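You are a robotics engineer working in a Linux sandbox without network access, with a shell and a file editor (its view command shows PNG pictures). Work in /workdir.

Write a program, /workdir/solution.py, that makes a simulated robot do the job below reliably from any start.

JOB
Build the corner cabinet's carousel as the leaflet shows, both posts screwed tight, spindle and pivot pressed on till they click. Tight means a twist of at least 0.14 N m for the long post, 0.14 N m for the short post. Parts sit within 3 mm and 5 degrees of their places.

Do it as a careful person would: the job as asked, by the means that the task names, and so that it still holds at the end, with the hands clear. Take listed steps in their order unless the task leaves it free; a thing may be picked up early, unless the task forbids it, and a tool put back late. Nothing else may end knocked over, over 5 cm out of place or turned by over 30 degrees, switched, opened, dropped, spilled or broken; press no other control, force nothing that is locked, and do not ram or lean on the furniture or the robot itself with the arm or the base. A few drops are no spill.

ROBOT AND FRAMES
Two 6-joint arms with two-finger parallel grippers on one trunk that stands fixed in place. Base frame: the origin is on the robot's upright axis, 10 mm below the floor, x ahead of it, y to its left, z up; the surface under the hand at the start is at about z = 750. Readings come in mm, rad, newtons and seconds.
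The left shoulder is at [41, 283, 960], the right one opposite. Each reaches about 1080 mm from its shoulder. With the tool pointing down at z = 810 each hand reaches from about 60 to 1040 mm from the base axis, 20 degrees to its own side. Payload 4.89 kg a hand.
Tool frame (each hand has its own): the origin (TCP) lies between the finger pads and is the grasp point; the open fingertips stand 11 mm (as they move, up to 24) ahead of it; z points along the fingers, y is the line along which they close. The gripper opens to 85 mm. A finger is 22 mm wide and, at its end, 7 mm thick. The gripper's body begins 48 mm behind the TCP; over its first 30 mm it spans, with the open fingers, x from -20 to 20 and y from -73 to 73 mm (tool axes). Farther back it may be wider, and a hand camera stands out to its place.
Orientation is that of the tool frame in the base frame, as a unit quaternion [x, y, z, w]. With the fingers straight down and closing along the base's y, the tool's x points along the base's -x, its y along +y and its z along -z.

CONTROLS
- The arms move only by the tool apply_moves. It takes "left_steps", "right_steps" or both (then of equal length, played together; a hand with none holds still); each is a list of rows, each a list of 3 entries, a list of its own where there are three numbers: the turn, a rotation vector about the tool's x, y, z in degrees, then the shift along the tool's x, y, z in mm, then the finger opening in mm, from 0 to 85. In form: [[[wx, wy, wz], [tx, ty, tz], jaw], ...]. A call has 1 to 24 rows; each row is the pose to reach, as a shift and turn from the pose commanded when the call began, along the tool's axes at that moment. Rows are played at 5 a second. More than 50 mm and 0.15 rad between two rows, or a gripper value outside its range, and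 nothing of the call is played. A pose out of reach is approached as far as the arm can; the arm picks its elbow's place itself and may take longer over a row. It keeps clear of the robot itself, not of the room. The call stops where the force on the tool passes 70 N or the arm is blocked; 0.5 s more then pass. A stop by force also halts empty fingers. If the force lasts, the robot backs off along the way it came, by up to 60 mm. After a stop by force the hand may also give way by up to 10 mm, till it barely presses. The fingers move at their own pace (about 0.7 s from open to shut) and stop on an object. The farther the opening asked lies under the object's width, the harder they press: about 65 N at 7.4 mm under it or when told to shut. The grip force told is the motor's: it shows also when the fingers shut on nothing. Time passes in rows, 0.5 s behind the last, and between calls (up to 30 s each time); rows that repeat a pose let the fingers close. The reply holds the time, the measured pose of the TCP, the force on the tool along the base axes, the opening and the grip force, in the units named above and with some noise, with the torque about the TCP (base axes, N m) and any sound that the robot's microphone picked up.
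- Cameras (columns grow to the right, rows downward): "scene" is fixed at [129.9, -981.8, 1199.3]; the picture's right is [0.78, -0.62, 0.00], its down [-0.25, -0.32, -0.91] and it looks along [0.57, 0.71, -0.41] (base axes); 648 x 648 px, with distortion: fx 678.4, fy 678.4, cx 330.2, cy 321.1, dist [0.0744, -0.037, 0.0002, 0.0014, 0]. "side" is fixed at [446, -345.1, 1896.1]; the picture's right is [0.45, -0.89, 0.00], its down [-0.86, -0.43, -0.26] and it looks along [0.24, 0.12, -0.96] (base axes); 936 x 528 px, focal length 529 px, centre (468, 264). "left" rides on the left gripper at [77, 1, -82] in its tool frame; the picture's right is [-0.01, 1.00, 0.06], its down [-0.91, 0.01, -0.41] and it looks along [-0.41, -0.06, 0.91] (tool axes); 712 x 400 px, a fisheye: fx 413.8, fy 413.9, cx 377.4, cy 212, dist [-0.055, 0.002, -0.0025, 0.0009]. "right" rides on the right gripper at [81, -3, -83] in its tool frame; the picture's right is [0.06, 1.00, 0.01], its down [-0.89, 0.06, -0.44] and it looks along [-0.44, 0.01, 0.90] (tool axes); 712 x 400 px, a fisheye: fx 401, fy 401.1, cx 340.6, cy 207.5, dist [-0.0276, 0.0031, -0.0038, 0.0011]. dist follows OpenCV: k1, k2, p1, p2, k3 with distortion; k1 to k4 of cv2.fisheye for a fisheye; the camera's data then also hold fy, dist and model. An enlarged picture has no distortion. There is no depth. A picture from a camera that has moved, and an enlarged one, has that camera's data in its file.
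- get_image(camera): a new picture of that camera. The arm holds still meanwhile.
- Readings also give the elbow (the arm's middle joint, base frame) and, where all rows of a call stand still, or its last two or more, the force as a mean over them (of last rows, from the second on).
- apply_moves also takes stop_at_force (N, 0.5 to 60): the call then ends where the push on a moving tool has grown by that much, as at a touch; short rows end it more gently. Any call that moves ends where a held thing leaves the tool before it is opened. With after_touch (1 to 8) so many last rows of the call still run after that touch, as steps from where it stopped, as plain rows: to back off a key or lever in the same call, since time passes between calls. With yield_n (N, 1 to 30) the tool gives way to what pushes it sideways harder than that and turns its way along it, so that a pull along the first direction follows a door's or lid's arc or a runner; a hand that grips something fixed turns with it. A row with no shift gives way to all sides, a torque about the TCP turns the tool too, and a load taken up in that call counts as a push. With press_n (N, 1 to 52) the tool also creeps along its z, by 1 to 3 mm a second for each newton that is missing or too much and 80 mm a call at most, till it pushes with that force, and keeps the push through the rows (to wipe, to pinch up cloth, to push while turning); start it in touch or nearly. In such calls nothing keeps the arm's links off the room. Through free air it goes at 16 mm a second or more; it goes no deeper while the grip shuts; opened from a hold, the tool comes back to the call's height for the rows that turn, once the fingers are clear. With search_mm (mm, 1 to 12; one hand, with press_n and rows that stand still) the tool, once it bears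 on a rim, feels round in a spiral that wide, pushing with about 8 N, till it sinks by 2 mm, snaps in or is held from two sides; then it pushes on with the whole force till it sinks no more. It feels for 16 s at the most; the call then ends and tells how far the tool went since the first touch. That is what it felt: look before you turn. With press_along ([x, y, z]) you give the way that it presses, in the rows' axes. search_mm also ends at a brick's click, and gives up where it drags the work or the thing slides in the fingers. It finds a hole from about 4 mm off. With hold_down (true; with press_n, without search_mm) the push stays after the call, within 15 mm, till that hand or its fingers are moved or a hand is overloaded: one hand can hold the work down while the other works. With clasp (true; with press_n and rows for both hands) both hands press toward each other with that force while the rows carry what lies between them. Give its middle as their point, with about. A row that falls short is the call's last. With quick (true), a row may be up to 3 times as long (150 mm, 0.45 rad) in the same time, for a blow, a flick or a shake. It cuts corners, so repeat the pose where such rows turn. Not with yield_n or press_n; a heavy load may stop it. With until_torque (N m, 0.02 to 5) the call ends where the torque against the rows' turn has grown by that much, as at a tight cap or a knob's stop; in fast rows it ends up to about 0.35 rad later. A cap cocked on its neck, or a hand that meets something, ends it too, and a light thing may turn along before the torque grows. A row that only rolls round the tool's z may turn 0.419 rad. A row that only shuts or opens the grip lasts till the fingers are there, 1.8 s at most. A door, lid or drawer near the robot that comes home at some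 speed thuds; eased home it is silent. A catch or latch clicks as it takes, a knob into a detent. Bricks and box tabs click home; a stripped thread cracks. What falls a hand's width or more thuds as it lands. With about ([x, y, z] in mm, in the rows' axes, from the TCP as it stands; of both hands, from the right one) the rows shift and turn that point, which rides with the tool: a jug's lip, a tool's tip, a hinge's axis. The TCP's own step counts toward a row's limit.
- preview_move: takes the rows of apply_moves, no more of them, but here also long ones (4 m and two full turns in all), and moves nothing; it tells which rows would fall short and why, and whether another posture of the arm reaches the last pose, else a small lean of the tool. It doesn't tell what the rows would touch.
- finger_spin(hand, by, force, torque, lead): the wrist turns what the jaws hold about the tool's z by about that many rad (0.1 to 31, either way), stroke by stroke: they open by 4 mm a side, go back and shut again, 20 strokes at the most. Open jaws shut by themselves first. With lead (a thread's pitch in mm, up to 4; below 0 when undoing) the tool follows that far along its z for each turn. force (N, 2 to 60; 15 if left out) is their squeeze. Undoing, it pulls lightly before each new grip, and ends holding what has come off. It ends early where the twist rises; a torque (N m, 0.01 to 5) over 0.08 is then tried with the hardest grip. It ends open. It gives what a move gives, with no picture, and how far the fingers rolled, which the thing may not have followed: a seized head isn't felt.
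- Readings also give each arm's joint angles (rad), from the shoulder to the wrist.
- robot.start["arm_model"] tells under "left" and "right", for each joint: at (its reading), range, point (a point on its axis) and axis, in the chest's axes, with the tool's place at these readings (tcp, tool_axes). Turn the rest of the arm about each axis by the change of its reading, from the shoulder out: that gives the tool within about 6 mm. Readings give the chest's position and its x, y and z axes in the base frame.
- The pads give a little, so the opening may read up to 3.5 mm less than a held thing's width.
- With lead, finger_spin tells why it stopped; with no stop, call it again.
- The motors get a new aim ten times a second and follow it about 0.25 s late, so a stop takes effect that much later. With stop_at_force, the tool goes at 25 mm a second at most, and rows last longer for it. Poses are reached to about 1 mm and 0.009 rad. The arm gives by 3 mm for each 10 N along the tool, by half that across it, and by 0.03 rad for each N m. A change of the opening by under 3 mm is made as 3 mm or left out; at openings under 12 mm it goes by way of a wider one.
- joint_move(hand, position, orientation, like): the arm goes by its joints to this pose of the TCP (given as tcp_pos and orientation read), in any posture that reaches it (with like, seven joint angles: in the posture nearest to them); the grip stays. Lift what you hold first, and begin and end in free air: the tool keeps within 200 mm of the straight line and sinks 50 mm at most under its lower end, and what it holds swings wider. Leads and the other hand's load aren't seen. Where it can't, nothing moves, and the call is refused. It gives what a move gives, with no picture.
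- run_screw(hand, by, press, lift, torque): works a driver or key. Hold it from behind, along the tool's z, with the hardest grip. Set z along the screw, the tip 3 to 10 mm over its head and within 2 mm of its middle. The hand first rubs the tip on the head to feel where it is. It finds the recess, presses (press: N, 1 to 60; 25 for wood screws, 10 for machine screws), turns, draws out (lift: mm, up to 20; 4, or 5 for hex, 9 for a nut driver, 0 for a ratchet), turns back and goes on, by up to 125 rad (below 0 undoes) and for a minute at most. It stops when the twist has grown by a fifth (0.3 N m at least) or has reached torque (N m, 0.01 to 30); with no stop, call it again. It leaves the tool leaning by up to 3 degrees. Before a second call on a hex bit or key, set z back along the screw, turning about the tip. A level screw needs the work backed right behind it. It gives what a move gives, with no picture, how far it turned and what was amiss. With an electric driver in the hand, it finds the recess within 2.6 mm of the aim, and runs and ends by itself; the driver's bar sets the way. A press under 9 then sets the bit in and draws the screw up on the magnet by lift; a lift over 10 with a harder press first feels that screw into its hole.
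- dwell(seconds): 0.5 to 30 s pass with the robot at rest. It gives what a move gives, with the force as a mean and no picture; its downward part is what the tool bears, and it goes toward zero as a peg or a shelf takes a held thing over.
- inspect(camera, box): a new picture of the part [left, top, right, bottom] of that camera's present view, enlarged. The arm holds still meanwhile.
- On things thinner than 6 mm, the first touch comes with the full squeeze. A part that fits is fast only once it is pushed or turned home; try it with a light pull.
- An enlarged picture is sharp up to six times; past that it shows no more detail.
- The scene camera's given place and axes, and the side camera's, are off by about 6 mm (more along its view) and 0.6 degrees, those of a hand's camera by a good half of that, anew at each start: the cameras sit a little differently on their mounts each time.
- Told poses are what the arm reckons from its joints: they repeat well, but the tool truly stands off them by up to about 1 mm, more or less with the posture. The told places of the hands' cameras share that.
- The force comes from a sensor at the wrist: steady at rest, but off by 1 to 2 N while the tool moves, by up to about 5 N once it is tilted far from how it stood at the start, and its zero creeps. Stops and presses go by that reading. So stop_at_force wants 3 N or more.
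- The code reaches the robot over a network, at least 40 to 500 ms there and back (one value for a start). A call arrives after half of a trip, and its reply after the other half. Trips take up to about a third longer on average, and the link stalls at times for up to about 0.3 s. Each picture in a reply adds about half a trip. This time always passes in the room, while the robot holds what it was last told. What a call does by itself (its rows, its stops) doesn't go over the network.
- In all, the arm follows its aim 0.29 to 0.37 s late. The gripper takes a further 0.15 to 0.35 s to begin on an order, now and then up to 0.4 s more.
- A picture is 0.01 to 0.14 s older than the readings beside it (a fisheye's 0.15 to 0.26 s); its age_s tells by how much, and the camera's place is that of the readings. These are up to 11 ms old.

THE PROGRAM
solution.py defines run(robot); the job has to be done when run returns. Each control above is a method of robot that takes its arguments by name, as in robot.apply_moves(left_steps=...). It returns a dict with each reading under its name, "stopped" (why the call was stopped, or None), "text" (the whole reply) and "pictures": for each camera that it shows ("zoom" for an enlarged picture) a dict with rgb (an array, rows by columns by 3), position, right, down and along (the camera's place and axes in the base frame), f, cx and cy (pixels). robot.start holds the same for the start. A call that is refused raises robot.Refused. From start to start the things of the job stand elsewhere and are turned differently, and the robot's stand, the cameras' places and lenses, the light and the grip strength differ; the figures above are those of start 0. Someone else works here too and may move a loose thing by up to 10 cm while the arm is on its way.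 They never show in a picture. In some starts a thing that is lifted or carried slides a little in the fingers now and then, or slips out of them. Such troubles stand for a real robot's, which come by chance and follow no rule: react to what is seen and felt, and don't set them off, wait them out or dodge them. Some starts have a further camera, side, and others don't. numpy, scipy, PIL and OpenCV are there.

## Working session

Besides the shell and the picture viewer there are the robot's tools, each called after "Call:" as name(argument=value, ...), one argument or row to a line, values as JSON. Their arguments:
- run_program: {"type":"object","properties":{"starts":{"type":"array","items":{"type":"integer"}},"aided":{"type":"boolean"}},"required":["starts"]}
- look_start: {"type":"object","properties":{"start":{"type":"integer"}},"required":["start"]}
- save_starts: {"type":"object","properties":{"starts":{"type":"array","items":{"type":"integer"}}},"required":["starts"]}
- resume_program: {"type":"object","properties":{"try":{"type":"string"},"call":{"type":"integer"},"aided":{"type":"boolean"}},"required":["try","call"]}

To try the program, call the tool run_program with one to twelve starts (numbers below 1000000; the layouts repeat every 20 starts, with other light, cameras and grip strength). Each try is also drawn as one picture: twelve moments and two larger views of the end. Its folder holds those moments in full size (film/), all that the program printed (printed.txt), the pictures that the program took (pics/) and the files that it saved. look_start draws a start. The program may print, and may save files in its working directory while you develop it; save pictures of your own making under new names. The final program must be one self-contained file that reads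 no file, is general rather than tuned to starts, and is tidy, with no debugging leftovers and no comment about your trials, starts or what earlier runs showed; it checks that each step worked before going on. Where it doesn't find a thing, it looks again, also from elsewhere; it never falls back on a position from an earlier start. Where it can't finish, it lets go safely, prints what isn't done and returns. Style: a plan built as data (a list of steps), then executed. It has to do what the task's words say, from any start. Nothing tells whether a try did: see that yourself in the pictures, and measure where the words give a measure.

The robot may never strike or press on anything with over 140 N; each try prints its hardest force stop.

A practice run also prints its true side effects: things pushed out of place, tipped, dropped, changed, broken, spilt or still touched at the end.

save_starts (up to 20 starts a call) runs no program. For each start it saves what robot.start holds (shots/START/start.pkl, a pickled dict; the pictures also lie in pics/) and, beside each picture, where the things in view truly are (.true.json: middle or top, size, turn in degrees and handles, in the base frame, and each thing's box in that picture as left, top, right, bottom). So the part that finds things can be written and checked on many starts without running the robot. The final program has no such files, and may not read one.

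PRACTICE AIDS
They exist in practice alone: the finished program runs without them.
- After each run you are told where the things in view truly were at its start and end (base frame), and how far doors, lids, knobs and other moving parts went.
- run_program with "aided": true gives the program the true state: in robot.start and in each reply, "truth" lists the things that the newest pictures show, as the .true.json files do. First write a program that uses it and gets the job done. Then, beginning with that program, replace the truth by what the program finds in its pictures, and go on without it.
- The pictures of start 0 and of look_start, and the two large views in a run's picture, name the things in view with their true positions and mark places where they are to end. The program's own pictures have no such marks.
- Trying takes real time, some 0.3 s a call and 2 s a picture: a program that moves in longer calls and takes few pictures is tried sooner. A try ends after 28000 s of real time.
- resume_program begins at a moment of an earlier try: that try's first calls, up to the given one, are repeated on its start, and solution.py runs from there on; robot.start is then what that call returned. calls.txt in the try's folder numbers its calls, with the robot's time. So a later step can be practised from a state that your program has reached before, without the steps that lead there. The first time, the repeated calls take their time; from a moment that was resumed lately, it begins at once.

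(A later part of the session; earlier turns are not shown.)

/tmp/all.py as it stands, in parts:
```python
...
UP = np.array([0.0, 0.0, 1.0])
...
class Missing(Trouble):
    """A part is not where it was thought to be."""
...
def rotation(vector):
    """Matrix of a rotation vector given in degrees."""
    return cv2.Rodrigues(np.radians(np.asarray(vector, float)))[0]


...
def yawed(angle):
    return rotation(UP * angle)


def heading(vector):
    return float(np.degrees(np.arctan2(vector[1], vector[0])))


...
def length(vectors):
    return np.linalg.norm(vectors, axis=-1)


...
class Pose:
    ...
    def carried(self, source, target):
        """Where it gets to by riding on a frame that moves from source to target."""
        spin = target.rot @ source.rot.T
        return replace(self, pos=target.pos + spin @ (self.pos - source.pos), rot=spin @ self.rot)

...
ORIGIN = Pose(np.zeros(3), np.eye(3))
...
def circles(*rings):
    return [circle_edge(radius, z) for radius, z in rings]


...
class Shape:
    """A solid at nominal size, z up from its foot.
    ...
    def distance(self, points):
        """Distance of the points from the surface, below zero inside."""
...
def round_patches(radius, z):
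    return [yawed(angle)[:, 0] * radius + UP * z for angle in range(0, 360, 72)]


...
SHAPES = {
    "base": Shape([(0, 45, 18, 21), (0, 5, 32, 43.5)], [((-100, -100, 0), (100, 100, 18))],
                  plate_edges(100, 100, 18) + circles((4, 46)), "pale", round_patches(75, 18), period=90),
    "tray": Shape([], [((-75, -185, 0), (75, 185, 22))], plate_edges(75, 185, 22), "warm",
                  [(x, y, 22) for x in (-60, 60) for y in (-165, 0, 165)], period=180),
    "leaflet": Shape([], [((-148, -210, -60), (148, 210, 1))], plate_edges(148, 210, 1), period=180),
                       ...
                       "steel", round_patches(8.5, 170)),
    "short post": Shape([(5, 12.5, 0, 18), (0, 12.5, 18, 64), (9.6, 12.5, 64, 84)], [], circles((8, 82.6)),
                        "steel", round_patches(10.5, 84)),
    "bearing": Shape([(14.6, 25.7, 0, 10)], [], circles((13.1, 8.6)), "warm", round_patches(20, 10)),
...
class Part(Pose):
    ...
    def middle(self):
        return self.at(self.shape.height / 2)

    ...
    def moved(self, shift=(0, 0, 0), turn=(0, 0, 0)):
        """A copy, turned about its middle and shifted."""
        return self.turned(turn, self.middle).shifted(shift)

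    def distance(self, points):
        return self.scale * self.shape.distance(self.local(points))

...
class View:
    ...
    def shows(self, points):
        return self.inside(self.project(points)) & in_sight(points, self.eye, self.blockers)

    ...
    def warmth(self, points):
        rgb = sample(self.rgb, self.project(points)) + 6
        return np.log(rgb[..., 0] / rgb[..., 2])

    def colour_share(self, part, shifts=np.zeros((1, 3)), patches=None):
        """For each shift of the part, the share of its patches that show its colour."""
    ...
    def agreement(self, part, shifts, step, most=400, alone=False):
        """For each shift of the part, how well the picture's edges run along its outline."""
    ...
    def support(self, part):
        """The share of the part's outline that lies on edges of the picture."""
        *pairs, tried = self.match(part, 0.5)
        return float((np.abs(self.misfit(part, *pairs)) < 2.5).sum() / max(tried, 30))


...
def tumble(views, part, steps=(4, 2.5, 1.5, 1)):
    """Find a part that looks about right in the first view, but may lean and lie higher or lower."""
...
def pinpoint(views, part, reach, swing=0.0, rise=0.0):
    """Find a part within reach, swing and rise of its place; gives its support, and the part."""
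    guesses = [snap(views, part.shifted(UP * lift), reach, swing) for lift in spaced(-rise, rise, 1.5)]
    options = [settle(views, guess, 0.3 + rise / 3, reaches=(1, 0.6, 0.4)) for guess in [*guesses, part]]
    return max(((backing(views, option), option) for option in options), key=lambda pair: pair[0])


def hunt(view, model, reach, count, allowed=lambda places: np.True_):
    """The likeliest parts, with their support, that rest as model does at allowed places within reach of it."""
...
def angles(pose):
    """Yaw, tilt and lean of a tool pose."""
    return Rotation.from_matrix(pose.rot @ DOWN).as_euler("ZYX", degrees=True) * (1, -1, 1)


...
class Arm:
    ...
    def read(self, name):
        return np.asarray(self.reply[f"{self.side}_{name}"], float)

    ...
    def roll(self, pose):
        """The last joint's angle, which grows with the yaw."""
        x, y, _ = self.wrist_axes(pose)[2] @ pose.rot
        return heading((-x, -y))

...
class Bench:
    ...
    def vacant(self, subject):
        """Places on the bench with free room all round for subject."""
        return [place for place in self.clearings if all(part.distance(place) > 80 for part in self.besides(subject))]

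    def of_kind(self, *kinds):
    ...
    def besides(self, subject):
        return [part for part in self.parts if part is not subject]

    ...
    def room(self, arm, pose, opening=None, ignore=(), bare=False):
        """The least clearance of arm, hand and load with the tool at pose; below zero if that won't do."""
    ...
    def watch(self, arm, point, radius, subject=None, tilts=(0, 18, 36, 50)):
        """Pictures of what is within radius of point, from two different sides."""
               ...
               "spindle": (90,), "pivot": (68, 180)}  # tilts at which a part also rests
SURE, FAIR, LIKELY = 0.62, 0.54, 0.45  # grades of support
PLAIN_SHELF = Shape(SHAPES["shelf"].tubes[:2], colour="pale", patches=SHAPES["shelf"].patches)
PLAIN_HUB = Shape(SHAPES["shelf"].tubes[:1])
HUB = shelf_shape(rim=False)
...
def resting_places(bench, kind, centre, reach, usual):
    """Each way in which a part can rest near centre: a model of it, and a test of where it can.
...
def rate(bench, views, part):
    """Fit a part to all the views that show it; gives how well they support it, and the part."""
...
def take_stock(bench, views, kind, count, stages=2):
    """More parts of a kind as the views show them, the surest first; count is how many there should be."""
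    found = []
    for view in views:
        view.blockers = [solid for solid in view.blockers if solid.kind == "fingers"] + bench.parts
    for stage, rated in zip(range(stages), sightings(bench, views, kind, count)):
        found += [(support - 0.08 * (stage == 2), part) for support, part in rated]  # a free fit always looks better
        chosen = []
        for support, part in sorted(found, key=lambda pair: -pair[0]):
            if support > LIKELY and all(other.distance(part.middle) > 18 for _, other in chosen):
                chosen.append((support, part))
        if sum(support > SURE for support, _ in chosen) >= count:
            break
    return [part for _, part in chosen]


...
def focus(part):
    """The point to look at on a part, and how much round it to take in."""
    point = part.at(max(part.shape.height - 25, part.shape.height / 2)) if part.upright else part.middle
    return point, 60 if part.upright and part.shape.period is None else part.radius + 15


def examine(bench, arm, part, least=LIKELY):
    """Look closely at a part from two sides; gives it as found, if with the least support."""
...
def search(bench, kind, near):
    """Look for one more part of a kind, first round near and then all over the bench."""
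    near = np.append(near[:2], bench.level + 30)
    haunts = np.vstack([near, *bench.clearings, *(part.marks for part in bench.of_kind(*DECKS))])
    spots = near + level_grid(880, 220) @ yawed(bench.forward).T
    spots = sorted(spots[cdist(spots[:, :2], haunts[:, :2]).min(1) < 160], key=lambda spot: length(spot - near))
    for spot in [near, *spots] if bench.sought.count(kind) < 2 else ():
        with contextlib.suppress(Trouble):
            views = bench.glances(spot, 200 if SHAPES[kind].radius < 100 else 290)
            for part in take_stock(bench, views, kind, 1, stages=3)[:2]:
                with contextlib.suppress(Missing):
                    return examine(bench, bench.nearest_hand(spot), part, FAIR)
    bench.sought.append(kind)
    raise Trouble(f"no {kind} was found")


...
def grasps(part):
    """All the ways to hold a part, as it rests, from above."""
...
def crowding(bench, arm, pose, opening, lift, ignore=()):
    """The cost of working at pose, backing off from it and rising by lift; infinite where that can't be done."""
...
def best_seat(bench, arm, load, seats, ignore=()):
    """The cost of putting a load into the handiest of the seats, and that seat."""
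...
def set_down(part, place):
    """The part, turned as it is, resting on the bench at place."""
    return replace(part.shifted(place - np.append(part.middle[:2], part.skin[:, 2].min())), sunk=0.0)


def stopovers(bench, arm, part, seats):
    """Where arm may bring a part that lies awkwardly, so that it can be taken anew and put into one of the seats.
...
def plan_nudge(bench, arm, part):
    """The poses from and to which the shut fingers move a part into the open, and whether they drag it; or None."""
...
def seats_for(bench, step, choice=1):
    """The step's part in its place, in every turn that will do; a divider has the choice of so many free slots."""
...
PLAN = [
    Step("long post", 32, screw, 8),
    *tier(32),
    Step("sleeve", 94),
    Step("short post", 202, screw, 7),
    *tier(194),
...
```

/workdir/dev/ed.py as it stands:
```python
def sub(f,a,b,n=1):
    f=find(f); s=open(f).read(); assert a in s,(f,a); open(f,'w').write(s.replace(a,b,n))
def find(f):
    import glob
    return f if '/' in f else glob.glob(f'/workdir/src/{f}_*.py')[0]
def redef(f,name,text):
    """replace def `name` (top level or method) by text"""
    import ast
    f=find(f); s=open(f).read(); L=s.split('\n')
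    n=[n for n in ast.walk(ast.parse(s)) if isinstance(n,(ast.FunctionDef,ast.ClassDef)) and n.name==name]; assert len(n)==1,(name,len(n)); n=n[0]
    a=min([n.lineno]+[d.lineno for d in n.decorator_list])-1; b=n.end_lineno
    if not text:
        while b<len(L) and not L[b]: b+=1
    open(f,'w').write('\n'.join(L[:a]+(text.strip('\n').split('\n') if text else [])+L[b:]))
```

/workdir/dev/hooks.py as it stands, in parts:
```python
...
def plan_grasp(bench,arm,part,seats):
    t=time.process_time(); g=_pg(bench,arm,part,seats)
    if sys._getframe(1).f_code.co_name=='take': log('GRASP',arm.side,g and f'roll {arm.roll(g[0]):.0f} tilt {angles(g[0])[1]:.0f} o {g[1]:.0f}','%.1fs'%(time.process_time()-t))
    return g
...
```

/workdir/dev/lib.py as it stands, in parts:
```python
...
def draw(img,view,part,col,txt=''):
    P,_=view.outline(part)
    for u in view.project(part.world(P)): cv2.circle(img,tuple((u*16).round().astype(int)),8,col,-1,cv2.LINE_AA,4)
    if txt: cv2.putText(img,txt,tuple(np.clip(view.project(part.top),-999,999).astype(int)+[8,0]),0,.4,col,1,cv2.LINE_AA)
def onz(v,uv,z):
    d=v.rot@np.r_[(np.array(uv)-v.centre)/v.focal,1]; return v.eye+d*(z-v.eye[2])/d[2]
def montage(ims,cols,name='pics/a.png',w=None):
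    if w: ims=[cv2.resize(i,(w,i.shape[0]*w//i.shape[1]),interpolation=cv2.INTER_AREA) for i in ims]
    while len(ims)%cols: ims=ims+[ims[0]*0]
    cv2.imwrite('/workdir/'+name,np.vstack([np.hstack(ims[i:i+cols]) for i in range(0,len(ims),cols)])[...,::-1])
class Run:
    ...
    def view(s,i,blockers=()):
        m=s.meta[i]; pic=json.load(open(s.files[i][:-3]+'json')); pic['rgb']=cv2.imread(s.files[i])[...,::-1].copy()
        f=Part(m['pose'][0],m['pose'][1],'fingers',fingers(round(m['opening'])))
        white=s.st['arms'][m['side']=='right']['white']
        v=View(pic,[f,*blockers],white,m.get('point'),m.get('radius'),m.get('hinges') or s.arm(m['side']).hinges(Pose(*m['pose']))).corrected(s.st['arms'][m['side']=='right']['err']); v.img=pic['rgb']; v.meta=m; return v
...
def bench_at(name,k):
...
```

View /workdir/runs/026_start117/film.png

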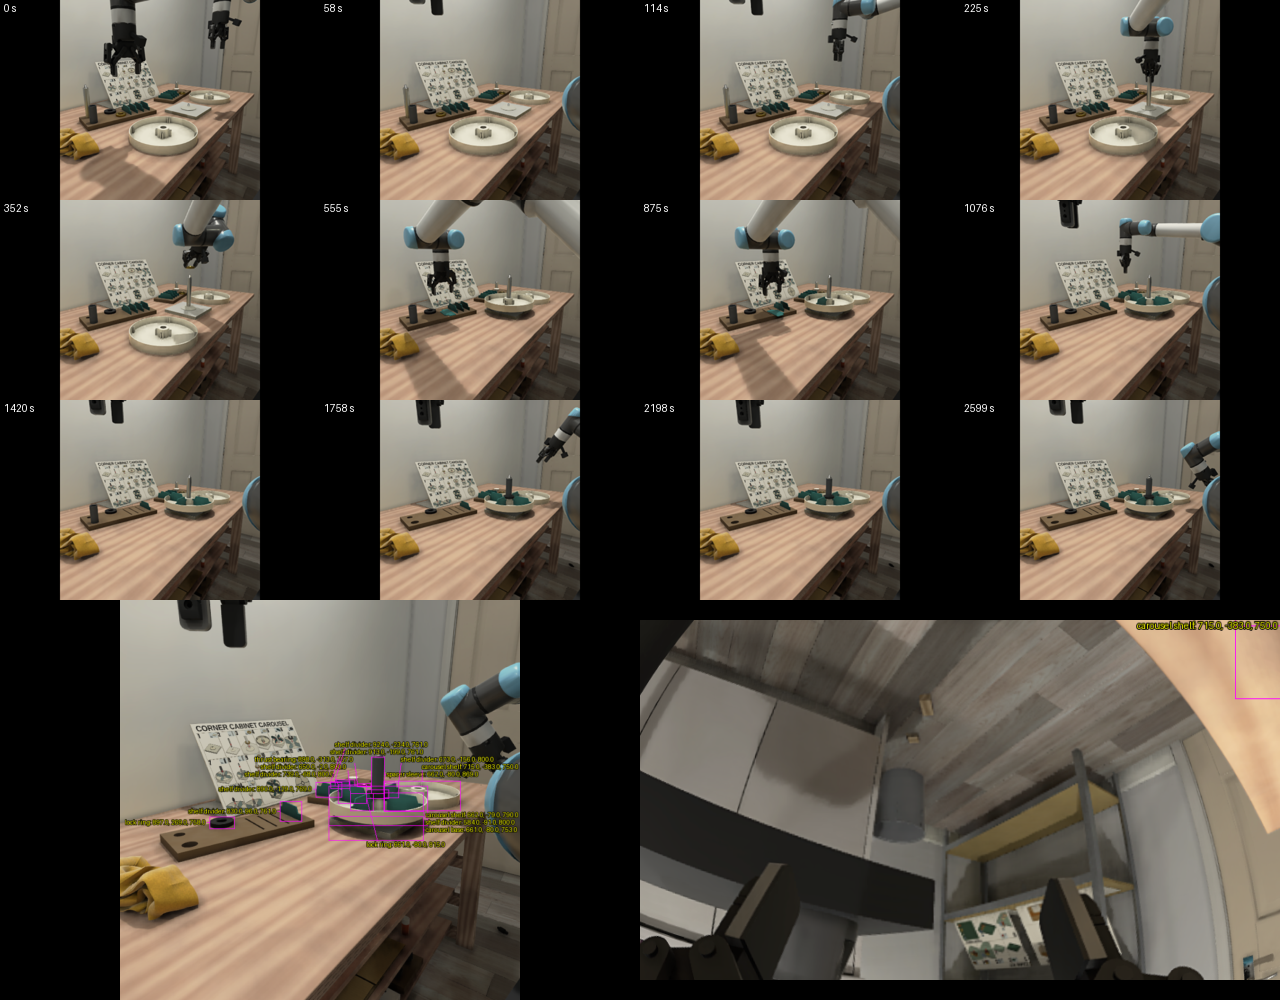

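```bash
cd /workdir && cat dev/lib.py; cat > /tmp/t39.py <<'EOF'
exec(open('/workdir/dev/lib.py').read())
r=Run('026_start117'); b=bench_at('026_start117',6)
I=[i for i,m in enumerate(r.meta) if 424<m['n']<=433]; V=[r.view(i,b.parts) for i in I]
J=[i for i,m in enumerate(r.meta) if 646<m['n']<=651]; W=[r.view(i,b.parts) for i in J]
montage([v.img for v in V+W],3,w=600)
EOF
python3 /tmp/t39.py
```

```text
import glob,pickle,sys,time,json,os
_s=''.join(open(f).read() for f in sorted(glob.glob('/workdir/src/*.py')))
open('/tmp/all.py','w').write(_s)
exec(compile(_s,'/tmp/all.py','exec'))
np.set_printoptions(suppress=True,precision=2,linewidth=200)
def draw(img,view,part,col,txt=''):
    P,_=view.outline(part)
    for u in view.project(part.world(P)): cv2.circle(img,tuple((u*16).round().astype(int)),8,col,-1,cv2.LINE_AA,4)
    if txt: cv2.putText(img,txt,tuple(np.clip(view.project(part.top),-999,999).astype(int)+[8,0]),0,.4,col,1,cv2.LINE_AA)
def onz(v,uv,z):
    d=v.rot@np.r_[(np.array(uv)-v.centre)/v.focal,1]; return v.eye+d*(z-v.eye[2])/d[2]
def montage(ims,cols,name='pics/a.png',w=None):
    if w: ims=[cv2.resize(i,(w,i.shape[0]*w//i.shape[1]),interpolation=cv2.INTER_AREA) for i in ims]
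    while len(ims)%cols: ims=ims+[ims[0]*0]
    cv2.imwrite('/workdir/'+name,np.vstack([np.hstack(ims[i:i+cols]) for i in range(0,len(ims),cols)])[...,::-1])
class Run:
    def __init__(s,name):
        s.dir='/workdir/runs/'+name; s.st=pickle.load(open(s.dir+'/state.pkl','rb'))
        s.files=sorted(glob.glob(s.dir+'/pics/*_zoom.png'),key=lambda f:int(os.path.basename(f).split('_')[0])); s.meta=s.st['views']
        s.level,s.scale=s.st['level'],s.st['scale']
        s.parts=[mk(p) for k in('fixtures','loose','built') for p in s.st[k]]
    def view(s,i,blockers=()):
        m=s.meta[i]; pic=json.load(open(s.files[i][:-3]+'json')); pic['rgb']=cv2.imread(s.files[i])[...,::-1].copy()
        f=Part(m['pose'][0],m['pose'][1],'fingers',fingers(round(m['opening'])))
        white=s.st['arms'][m['side']=='right']['white']
        v=View(pic,[f,*blockers],white,m.get('point'),m.get('radius'),m.get('hinges') or s.arm(m['side']).hinges(Pose(*m['pose']))).corrected(s.st['arms'][m['side']=='right']['err']); v.img=pic['rgb']; v.meta=m; return v
    def arm(s,side):
        if not hasattr(s,'b'): s.b=fake_bench(s)
        return s.b.arms[side=='right']
    def model(s,kind,pos,rot=np.eye(3),sunk=0): return Part(np.array(pos,float),rot,kind,SHAPES[kind],s.scale,sunk)
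def mk(p): return Part(p['pos'],p['rot'],p['kind'],SHAPES[p['kind']],p['scale'],p['sunk'])
class Bent(Part):
    """part whose radii / heights (and for ribs |u|,|v|) can be perturbed: d = {(axis,value):delta}"""
    d={}
    def world(s,P):
        P=np.array(P,float)
        if P.ndim==2 and s.d:
            Q=P.copy(); r=length(P[:,:2]); a=np.abs(P[:,:2]); big=a.argmax(1); i=np.arange(len(P))
            for (ax,val),dv in s.d.items():
                if ax=='r': m=abs(r-val)<.004; Q[m,:2]+=P[m,:2]/val*dv
                if ax=='z': Q[abs(P[:,2]-val)<.004,2]+=dv
                if ax in 'uv':
                    c=big if ax=='u' else 1-big; m=abs(a[i,c]-val)<1e-6; Q[i[m],c[m]]+=np.sign(P[i[m],c[m]])*dv
                if ax in 'xy':
                    c='xy'.index(ax); m=abs(a[:,c]-val)<1e-6; Q[m,c]+=np.sign(P[m,c])*dv
            P=Q
        return Part.world(s,P)
def bent(p,keys,x):
    b=Bent(p.pos,p.rot,p.kind,p.shape,p.scale,p.sunk); b.d=dict(zip(keys,x)); return b
def true_scale(n):
    from tr import truth
    T=truth(n%20); a=[t['size'][0] for t in T if t['name']=='carousel shelf'][0]; b=[t['size'][0] for t in T if t['name']=='carousel base'][0]
    return (max((a-.5)/280,(b-.5)/200)+min((a+.5)/280,(b+.5)/200))/2

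def fake_bench(r):
    class R: start=pickle.load(open('/workdir/shots/%d/start.pkl'%(int(r.dir.split('start')[1].split('_')[0])%20),'rb'))
    b=Bench(R); b.level,b.scale,b.forward=r.level,r.scale,r.st['forward']
    for k in('fixtures','loose','built'): setattr(b,k,[mk(p) for p in r.st[k]])
    return b
def bench_at(name,k):
    st=pickle.load(open(f'/workdir/runs/{name}/state_{k}.pkl','rb'))
    class R: start=st['start']
    for v in R.start['pictures'].values(): v['rgb']=np.zeros(v['rgb'].shape[:2]+(3,),np.uint8)
    b=Bench(R); b.level,b.scale,b.forward=st['level'],st['scale'],st['forward']
    for k in('fixtures','loose','built'): setattr(b,k,[mk(p) for p in st[k]])
    b.clearings=[p['pos'] for p in pickle.load(open(f'/workdir/runs/{name}/state_0.pkl','rb'))['loose'] if p['kind']=='shelf']
    for a in b.arms: a.aim=b.parking(a)
    return b
```

View /workdir/pics/a.png

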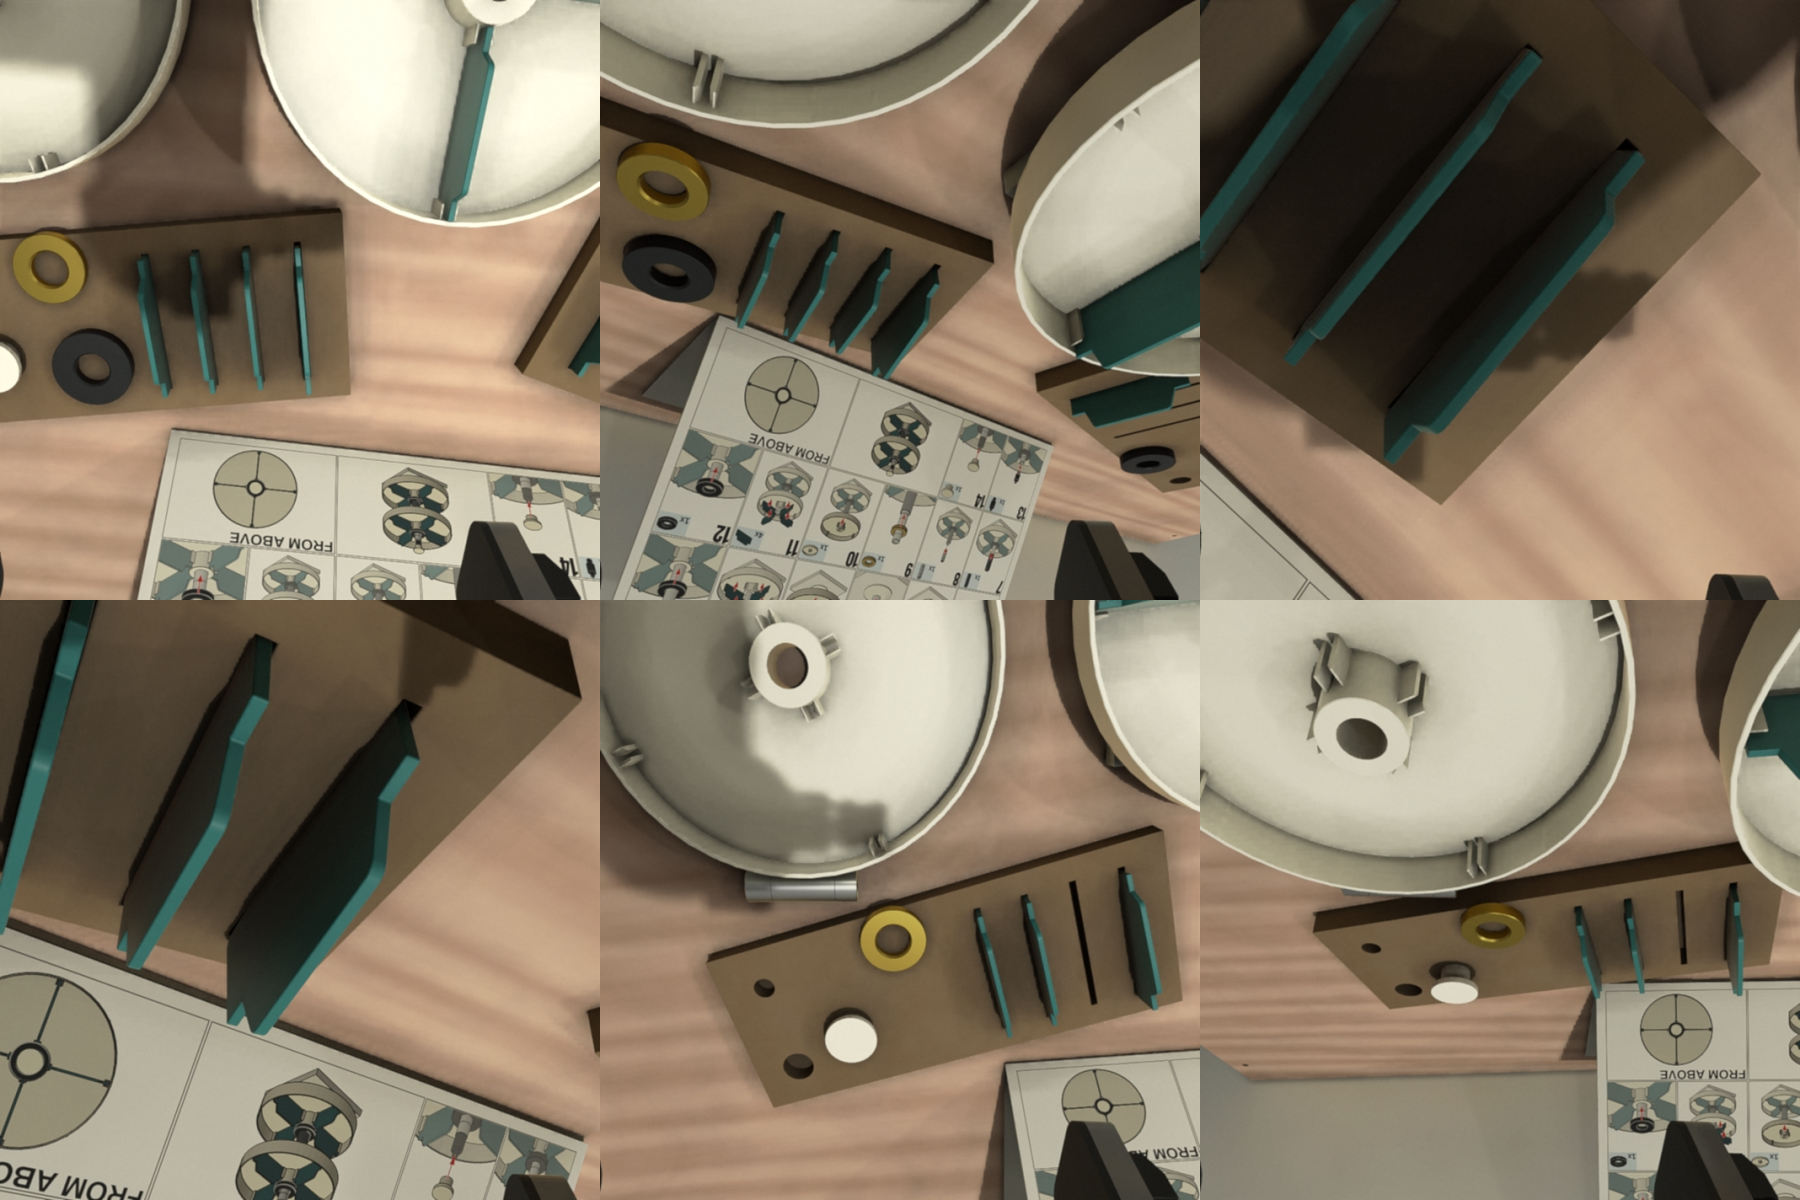

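```bash
cd /workdir && cat > /tmp/t40.py <<'EOF'
exec(open('/workdir/dev/lib.py').read())
r=Run('026_start117'); b=bench_at('026_start117',6)
src=min(b.loose,key=lambda p:length(p.pos-(890,-130,740))); print(src.pos,src.kind); b.loose=[p for p in b.loose if length((p.pos-(890,-130,740))[:2])>15]
I=[i for i,m in enumerate(r.meta) if 429<m['n']<=433]; V=[r.view(i,b.parts) for i in I]
ims=[]
for g in (b.model('divider',(892,-129,750),yawed(-161)),b.model('divider',(889,-128,734),yawed(-161),18),b.model('divider',(899,-135,734),yawed(-161),18)):
    t=time.time(); q=tumble(V,g); s,q=pinpoint(V,q,10,6,3); print(time.time()-t,s,q.middle,q.rot[2],[v.support(q) for v in V],pinpoint(V,g,10,6,3)[0])
    im=V[1].img.copy(); draw(im,V[1],q,(255,0,255)); ims.append(im)
b=bench_at('026_start117',9); b.loose=[p for p in b.loose if p.kind!='short post']
J=[i for i,m in enumerate(r.meta) if 646<m['n']<=651]; W=[r.view(i,b.parts) for i in J]
c=onz(W[0],np.array((202,288))*712/600,b.level+12)
s,p=max((pinpoint(W[:1],b.model('short post',c-UP*42*b.scale).moved(turn=(0,90,0)).moved(turn=UP*a),5,15) for a in range(0,360,30)),key=lambda x:x[0]); print(s,p.middle)
for v in W:
    im=v.img.copy(); draw(im,v,p,(255,0,255)); ims.append(im); print(v.support(p),v.shows(p.marks).mean(),v.colour_share(p),v.warmth(p.patches)-v.white,v.shows(p.middle[None]+3*UP),v.agreement(p,np.zeros((1,3)),1.3,80,True))
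print(rate(b,W,p)[0])
v=W[0]
for model,allowed in resting_places(b,'short post',v.point,v.radius,False):
    if model.upright or abs(model.middle[2]-p.middle[2])>2: continue
    H=hunt(v,model,1.3*v.radius,30,allowed)
    print(allowed(p.middle[None]),[(round(s,2),np.round(q.middle-p.middle)[:2].tolist(),round(float(v.agreement(q,np.zeros((1,3)),1.3,80,True)[0]),2)) for s,q in H])
montage(ims,3,w=600)
EOF
python3 /tmp/t40.py
```

```text
[ 890.21 -129.31  732.11] divider
3.4570820331573486 0.9290671565625638 [ 890.52 -128.97  767.77] [-0.17  0.    0.99] [0.8943661971830986, 0.9637681159420289] 0.38770991488382794
2.8193628787994385 0.9285304247990815 [ 890.54 -128.96  767.73] [-0.17  0.    0.99] [0.8955223880597015, 0.9615384615384616] 0.4894712484091172
2.830732583999634 0.9210677382319173 [ 890.64 -128.91  767.41] [-0.16  0.01  0.99] [0.8805970149253731, 0.9615384615384616] 0.4538407329105003
0.5923076923076923 [ 861.79 -382.39  741.77]
0.5923076923076923 0.6987951807228916 [1.] [-0.05 -0.05 -0.05 -0.05 -0.03] [ True] [0.23]
0.3787878787878788 0.27710843373493976 [1.] [0.13 0.13 0.12 0.13 0.13] [False] [0.17]
0.0
[ True] [(0.49, [-48.0, 270.0], 0.27), (0.44, [6.0, 0.0], 0.26), (0.42, [-187.0, 163.0], 0.26), (0.39, [-146.0, -6.0], 0.24), (0.37, [126.0, 282.0], 0.22), (0.36, [-143.0, -9.0], 0.17), (0.34, [-56.0, 236.0], 0.16), (0.32, [-184.0, 163.0], 0.2), (0.29, [244.0, 152.0], 0.26), (0.27, [-173.0, 163.0], 0.21), (0.24, [-145.0, -6.0], 0.14), (0.22, [220.0, 150.0], 0.08), (0.2, [248.0, 153.0], 0.09), (0.2, [-145.0, -7.0], 0.08), (0.18, [242.0, 154.0], -0.02), (0.18, [258.0, 155.0], 0.12), (0.16, [265.0, 158.0], 0.01), (0.15, [211.0, 147.0], 0.01), (0.15, [-34.0, 135.0], 0.24), (0.13, [195.0, 139.0], 0.1), (0.13, [-67.0, 213.0], 0.05), (0.12, [249.0, 171.0], -0.02), (0.12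, [-65.0, 212.0], 0.04), (0.11, [-63.0, 155.0], 0.27), (0.11, [-43.0, 142.0], 0.24), (0.11, [-103.0, 169.0], 0.29), (0.08, [-85.0, 164.0], 0.24), (0.04, [-111.0, 172.0], 0.24)]
```

View /workdir/pics/a.png

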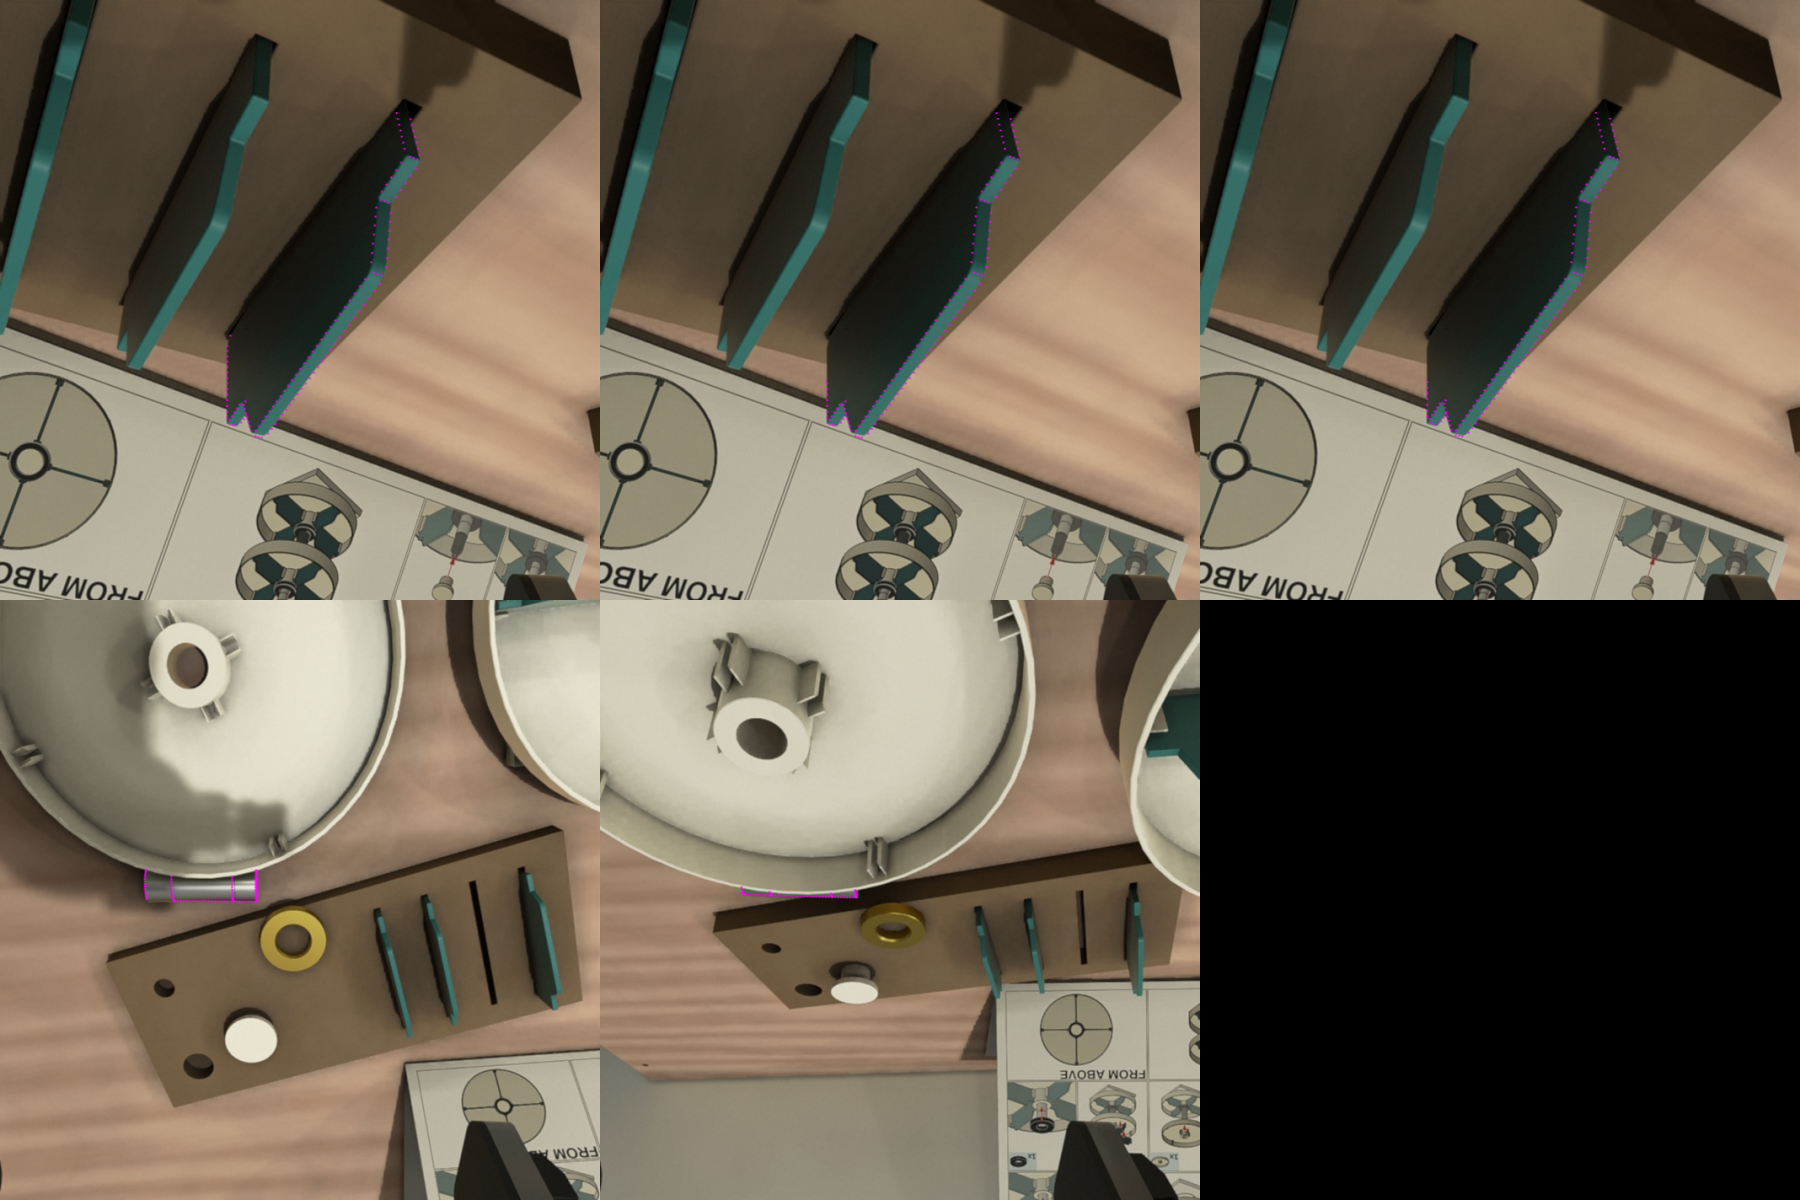

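```bash
cd /workdir && cat > /tmp/t41.py <<'EOF'
exec(open('/workdir/dev/lib.py').read())
r=Run('025_start132')
W=[r.view(k) for k,m in enumerate(r.meta) if 401<m['n']<=405]
r=Run('026_start116')
W+=[r.view(k) for k,m in enumerate(r.meta) if 126<m['n']<=130]
montage([v.img[120:600,120:600] for v in W],4,w=480)
EOF
python3 /tmp/t41.py
```

```text
(no output)
```

View /workdir/pics/a.png

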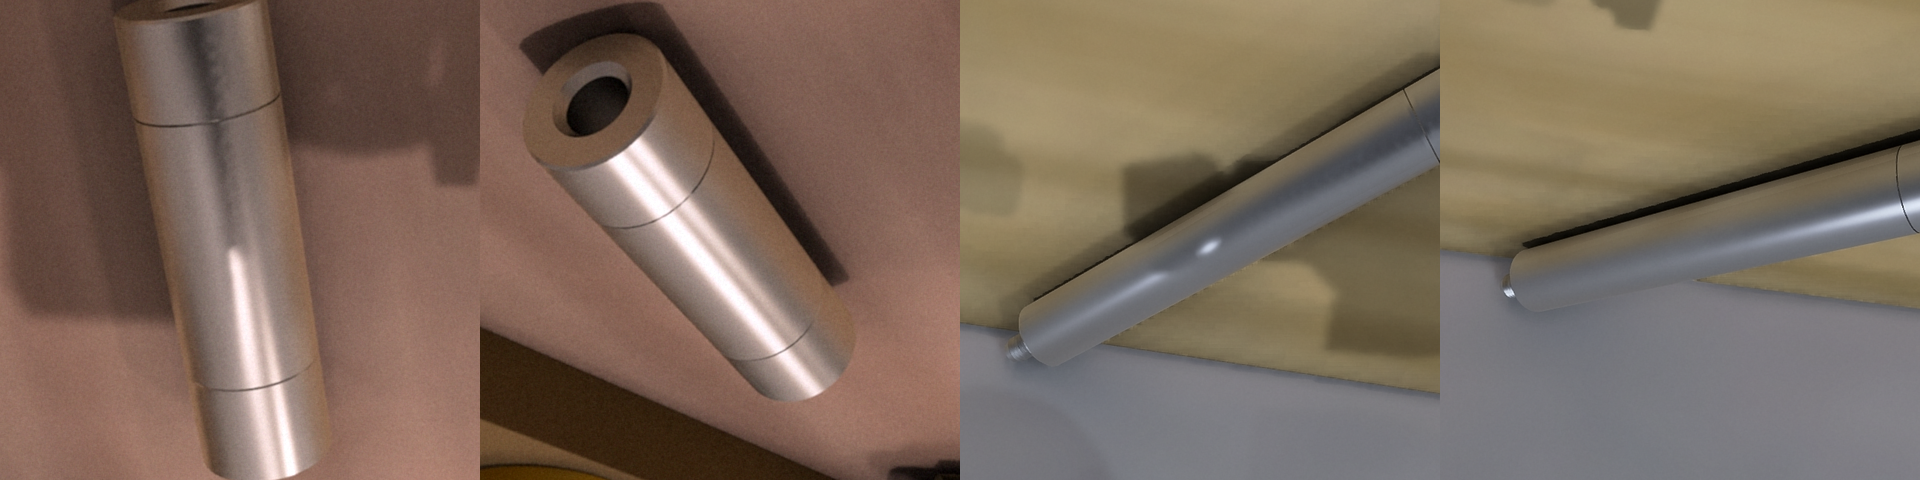

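```bash
cd /workdir && cat > /tmp/t42.py <<'EOF'
exec(open('/workdir/dev/lib.py').read())
r=Run('026_start117')
b=bench_at('026_start117',9); b.loose=[p for p in b.loose if p.kind!='short post']
J=[i for i,m in enumerate(r.meta) if 646<m['n']<=651]; W=[r.view(i,b.parts) for i in J]
c=onz(W[0],np.array((202,288))*712/600,b.level+12)
s,p=max((pinpoint(W[:1],b.model('short post',c-UP*42*b.scale).moved(turn=(0,90,0)).moved(turn=UP*a),5,15) for a in range(0,360,30)),key=lambda x:x[0]); print(s,p.middle)
print([(o.kind,round(o.distance(p.marks).min(),1),o.middle.round()) for o in b.parts if o.distance(p.marks).min()<15])
r=Run('025_start132'); b=bench_at('025_start132',0)
W=[r.view(k) for k,m in enumerate(r.meta) if 401<m['n']<=405]
for sh in (SHAPES['short post'],*(Shape([(rr, 12.5, 0, 18), (0, 12.5, 18, 64), (9.6, 12.5, 64, 84)], [], circles((5.2, 1.4),(8, 82.6)),"steel", round_patches(10.5, 84)) for rr in (6.2,6.5,6.8,7.1))):
    SHAPES['short post']=sh
    R=[pinpoint(W,b.model('short post',(798,-358,756-42*b.scale)).moved(turn=(0,90,0)).moved(turn=UP*a),5,6,3) for a in (96,276)]
    print([round(x[0],2) for x in R])
ims=[]
for v in W:
    im=v.img.copy(); draw(im,v,R[0][1],(255,0,255)); ims.append(im)
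montage(ims,2)
EOF
python3 /tmp/t42.py
```

```text
0.5923076923076923 [ 861.79 -382.39  741.77]
[('tray', np.float64(11.3), array([ 936., -267.,  740.])), ('shelf', np.float64(0.4), array([ 715., -383.,  749.])), ('spindle', np.float64(-7.2), array([ 879., -427.,  741.]))]
[0.73, 0.63]
[0.76, 0.63]
[0.78, 0.63]
[0.77, 0.63]
[0.77, 0.63]
```

```bash
cd /workdir && cat > /tmp/e.py <<'EOF'
exec(open('dev/ed.py').read())
sub('a',"""    "short post": Shape([(5, 12.5, 0, 18), (0, 12.5, 18, 64), (9.6, 12.5, 64, 84)], [], circles((8, 82.6)),
                        "steel", round_patches(10.5, 84)),""","""    "short post": Shape([(6.5, 12.5, 0, 18), (0, 12.5, 18, 64), (9.6, 12.5, 64, 84)], [],
                        circles((5.2, 1.4), (8, 82.6)), "steel", round_patches(10.5, 84)),""")
redef('e','examine','''def examine(bench, arm, part, strayed=False):
    """Look closely at a part from two sides and give it as found; one that has strayed may also lean."""
    views = bench.watch(arm, *focus(part), part)
    least = FAIR if strayed else LIKELY
    guesses = [part] if part.upright else [part, part.moved(turn=180 * UP)]
    fits = [pinpoint(views, guess, 10, 6, 3 if len(views) > 1 else 0) for guess in guesses]
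    if strayed and len(views) > 1:
        leaning = (pinpoint(views, tumble(views, guess), 4, 3) for guess in guesses)
        fits += [(support - FREE_FIT, found) for support, found in leaning]
    support, found = max(fits, key=lambda pair: pair[0])
    if support < least or min(view.support(found) for view in views) < least - 0.1:
        raise Missing(part)
    return found
''')
sub('e',"part, FAIR)","part, strayed=True)")
sub('e',"""SURE, FAIR, LIKELY = 0.62, 0.54, 0.45  # grades of support
""","""SURE, FAIR, LIKELY = 0.62, 0.54, 0.45  # grades of support
FREE_FIT = 0.08  # how much support any fit gains by being free to lean
""")
sub('e',"""(support - 0.08 * (stage == 2), part) for support, part in rated]  # a free fit always looks better""","""(support - FREE_FIT * (stage == 2), part) for support, part in rated]""")
sub('d','''        return [place for place in self.clearings if all(part.distance(place) > 80 for part in self.besides(subject))]
''','''        places = [*self.clearings, np.append(subject.middle[:2], self.level)]
        places += [(first + second) / 2 for first, second in itertools.combinations(places, 2)]
        free = max(80, subject.radius + 15)
        return [place for place in places if all(part.distance(place) > free for part in self.besides(subject))][:2]
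''')
EOF
python3 /tmp/e.py; grep -n "examine" dev/hooks.py; cat > /tmp/t43.py <<'EOF'
exec(open('/workdir/dev/lib.py').read())
r=Run('026_start116'); b=bench_at('026_start116',0); b.loose=[p for p in b.loose if p.kind!='long post']
for a_,b_ in (((883.6,463.3,747.3),(1021.5,335.1,747.4)),((868,446.8,747.5),(1005.8,318.9,747.7))):
    p=b.model('long post',a_,yawed(heading(np.subtract(b_,a_)))@rotation((0,90,0))); b.loose.append(p); seats=seats_for(b,PLAN[0])
    print(b.vacant(p))
    for a in b.arms[:1]:
        for nm,f in (('direct',lambda:plan_grasp(b,a,p,seats)),('stop',lambda:plan_grasp(b,a,p,stopovers(b,a,p,seats))),('push',lambda:plan_nudge(b,a,p))):
            t=time.time(); g=f(); print('  ',a.side,nm,'%.1fs'%(time.time()-t),g and (g[0].pos.round(),angles(g[0]).round(),round(a.roll(g[0]))))
    b.loose.remove(p)
EOF
python3 /tmp/t43.py
```

```text
[array([952.63, 399.12, 735.03])]
   left direct 0.2s None
   left stop 0.2s None
   left push 4.6s (array([951., 442., 760.]), array([ 2., -0.,  0.]), -8)
[array([937.08, 382.68, 735.03])]
   left direct 0.2s None
   left stop 0.2s None
   left push 4.6s (array([936., 425., 760.]), array([ 2., -0.,  0.]), -7)
```

```bash
cd /workdir && cat >> /tmp/t43.py <<'EOF'
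a=b.arms[0]; b.loose.append(p)
print(len(stopovers(b,a,p,seats)))
for cost,pose,w in sorted(grasps(p),key=lambda g:g[0])[:40:3]: print(cost,pose.pos.round(),angles(pose).round(),round(a.roll(pose)),b.room(a,pose,36,[p]),crowding(b,a,pose,36,45,[p]))
laid=set_down(p.moved(turn=UP*230),b.vacant(p)[0]); print(laid.rot[:,2])
for cost,pose,w in sorted(grasps(laid),key=lambda g:g[0]):
    if abs(angles(pose)[1])>30 and cost<30: print(cost,pose.pos.round(),angles(pose).round(),round(a.roll(pose)),b.room(a,pose,36,[p]),b.room(a,pose,36,[laid]),best_seat(b,a,laid.carried(pose,ORIGIN),seats,[p])[0])
EOF
python3 /tmp/t43.py | tail -42
```

```text
13.75 [990. 333. 762.] [137. -15.   0.] 132 2.1785172748022887 20.0
15.75 [960. 361. 762.] [-43.  15.   0.] -50 2.1785172748022887 0.0
15.75 [960. 361. 762.] [137. -15.   0.] 130 2.1785172748022887 0.0
16.25 [998. 326. 763.] [137.  25.   0.] 142 -inf inf
18.25 [968. 354. 763.] [-43. -25.   0.] -40 -inf inf
[-0.99 -0.12  0.  ]
8.75 [888. 377. 762.] [-173.   35.    0.] -179 -inf -inf inf
8.75 [871. 374. 762.] [-173.  -35.   -0.] -179 -inf -inf 56.52820062158841
8.75 [871. 374. 762.] [ 7. 35.  0.] 1 2.2372528554955124 2.2372528554955124 28.823898152814667
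8.75 [888. 377. 762.] [  7. -35.  -0.] 1 -inf -inf inf
11.25 [889. 377. 761.] [-173.   45.    0.] -180 -inf -inf inf
11.25 [871. 374. 761.] [-173.  -45.    0.] -179 -inf -inf 41.653905914984975
11.25 [871. 374. 761.] [ 7. 45.  0.] 1 -11.30393692231246 -11.30393692231246 18.552574866227992
11.25 [889. 377. 761.] [  7. -45.   0.] 0 -inf -inf inf
13.75 [889. 377. 759.] [-173.   55.    0.] -180 -inf -inf inf
13.75 [871. 374. 759.] [-173.  -55.    0.] -179 -inf -inf 12.52595919135771
13.75 [871. 374. 759.] [ 7. 55.  0.] 1 -14.544235391145158 -14.544235391145158 13.370480324280765
13.75 [889. 377. 759.] [  7. -55.   0.] 0 -inf -inf inf
18.75 [870. 374. 762.] [-173.   35.    0.] -179 -inf -inf inf
18.75 [852. 372. 762.] [-173.  -35.   -0.] -179 -inf -inf 56.5282202975323
18.75 [852. 372. 762.] [ 7. 35.  0.] 1 2.2372528554955124 2.2372528554955124 28.823919759602994
18.75 [870. 374. 762.] [  7. -35.  -0.] 1 -inf -inf inf
20.75 [911. 379. 762.] [-173.   35.    0.] -179 -inf -inf inf
20.75 [893. 377. 762.] [-173.  -35.   -0.] -179 -inf -inf 56.528177010486964
20.75 [893. 377. 762.] [ 7. 35.  0.] 1 2.2372528554955124 -10.275500201960009 28.82387222464825
20.75 [911. 379. 762.] [  7. -35.  -0.] 1 -inf -inf inf
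21.25 [870. 374. 761.] [-173.   45.    0.] -180 -inf -inf inf
21.25 [852. 372. 761.] [-173.  -45.    0.] -179 -inf -inf 41.653925720444064
21.25 [852. 372. 761.] [ 7. 45.  0.] 1 -7.330318237779366 -7.330318237779366 18.55255258883071
21.25 [870. 374. 761.] [  7. -45.   0.] 0 -inf -inf inf
23.25 [911. 379. 761.] [-173.   45.    0.] -180 -inf -inf inf
23.25 [893. 377. 761.] [-173.  -45.    0.] -179 -inf -inf 41.65388214845514
23.25 [893. 377. 761.] [ 7. 45.  0.] 1 -12.337891804713472 -12.337891804713472 18.552601599114904
23.25 [911. 379. 761.] [  7. -45.   0.] 0 -inf -inf inf
23.75 [870. 374. 759.] [-173.   55.    0.] -180 -inf -inf inf
23.75 [852. 372. 759.] [-173.  -55.    0.] -179 -inf -inf 12.525937270101213
23.75 [852. 372. 759.] [ 7. 55.  0.] 1 -12.759426398713543 -12.759426398713543 13.370499291181035
23.75 [870. 374. 759.] [  7. -55.   0.] 0 -inf -inf inf
25.75 [911. 379. 759.] [-173.   55.    0.] -180 -inf -inf inf
25.75 [893. 377. 759.] [-173.  -55.    0.] -179 -inf -inf 12.525985496847728
25.75 [893. 377. 759.] [ 7. 55.  0.] 1 -15.469164795673876 -15.469164795673876 13.370457563999247
25.75 [911. 379. 759.] [  7. -55.   0.] 0 -inf -inf inf
```

```bash
cd /workdir && sed -i '/^for cost,pose,w/,$d' /tmp/t43.py && cat >> /tmp/t43.py <<'EOF'
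S=stopovers(b,a,p,seats); print({round(heading(s.rot[:,2])) for s in S})
part = replace(p, rot=rotation((90, 0, 0)))
print(b.vacant(part),part.middle)
EOF
python3 /tmp/t43.py | tail -3
```

```text
0
set()
[] [868.   352.55 747.5 ]
```

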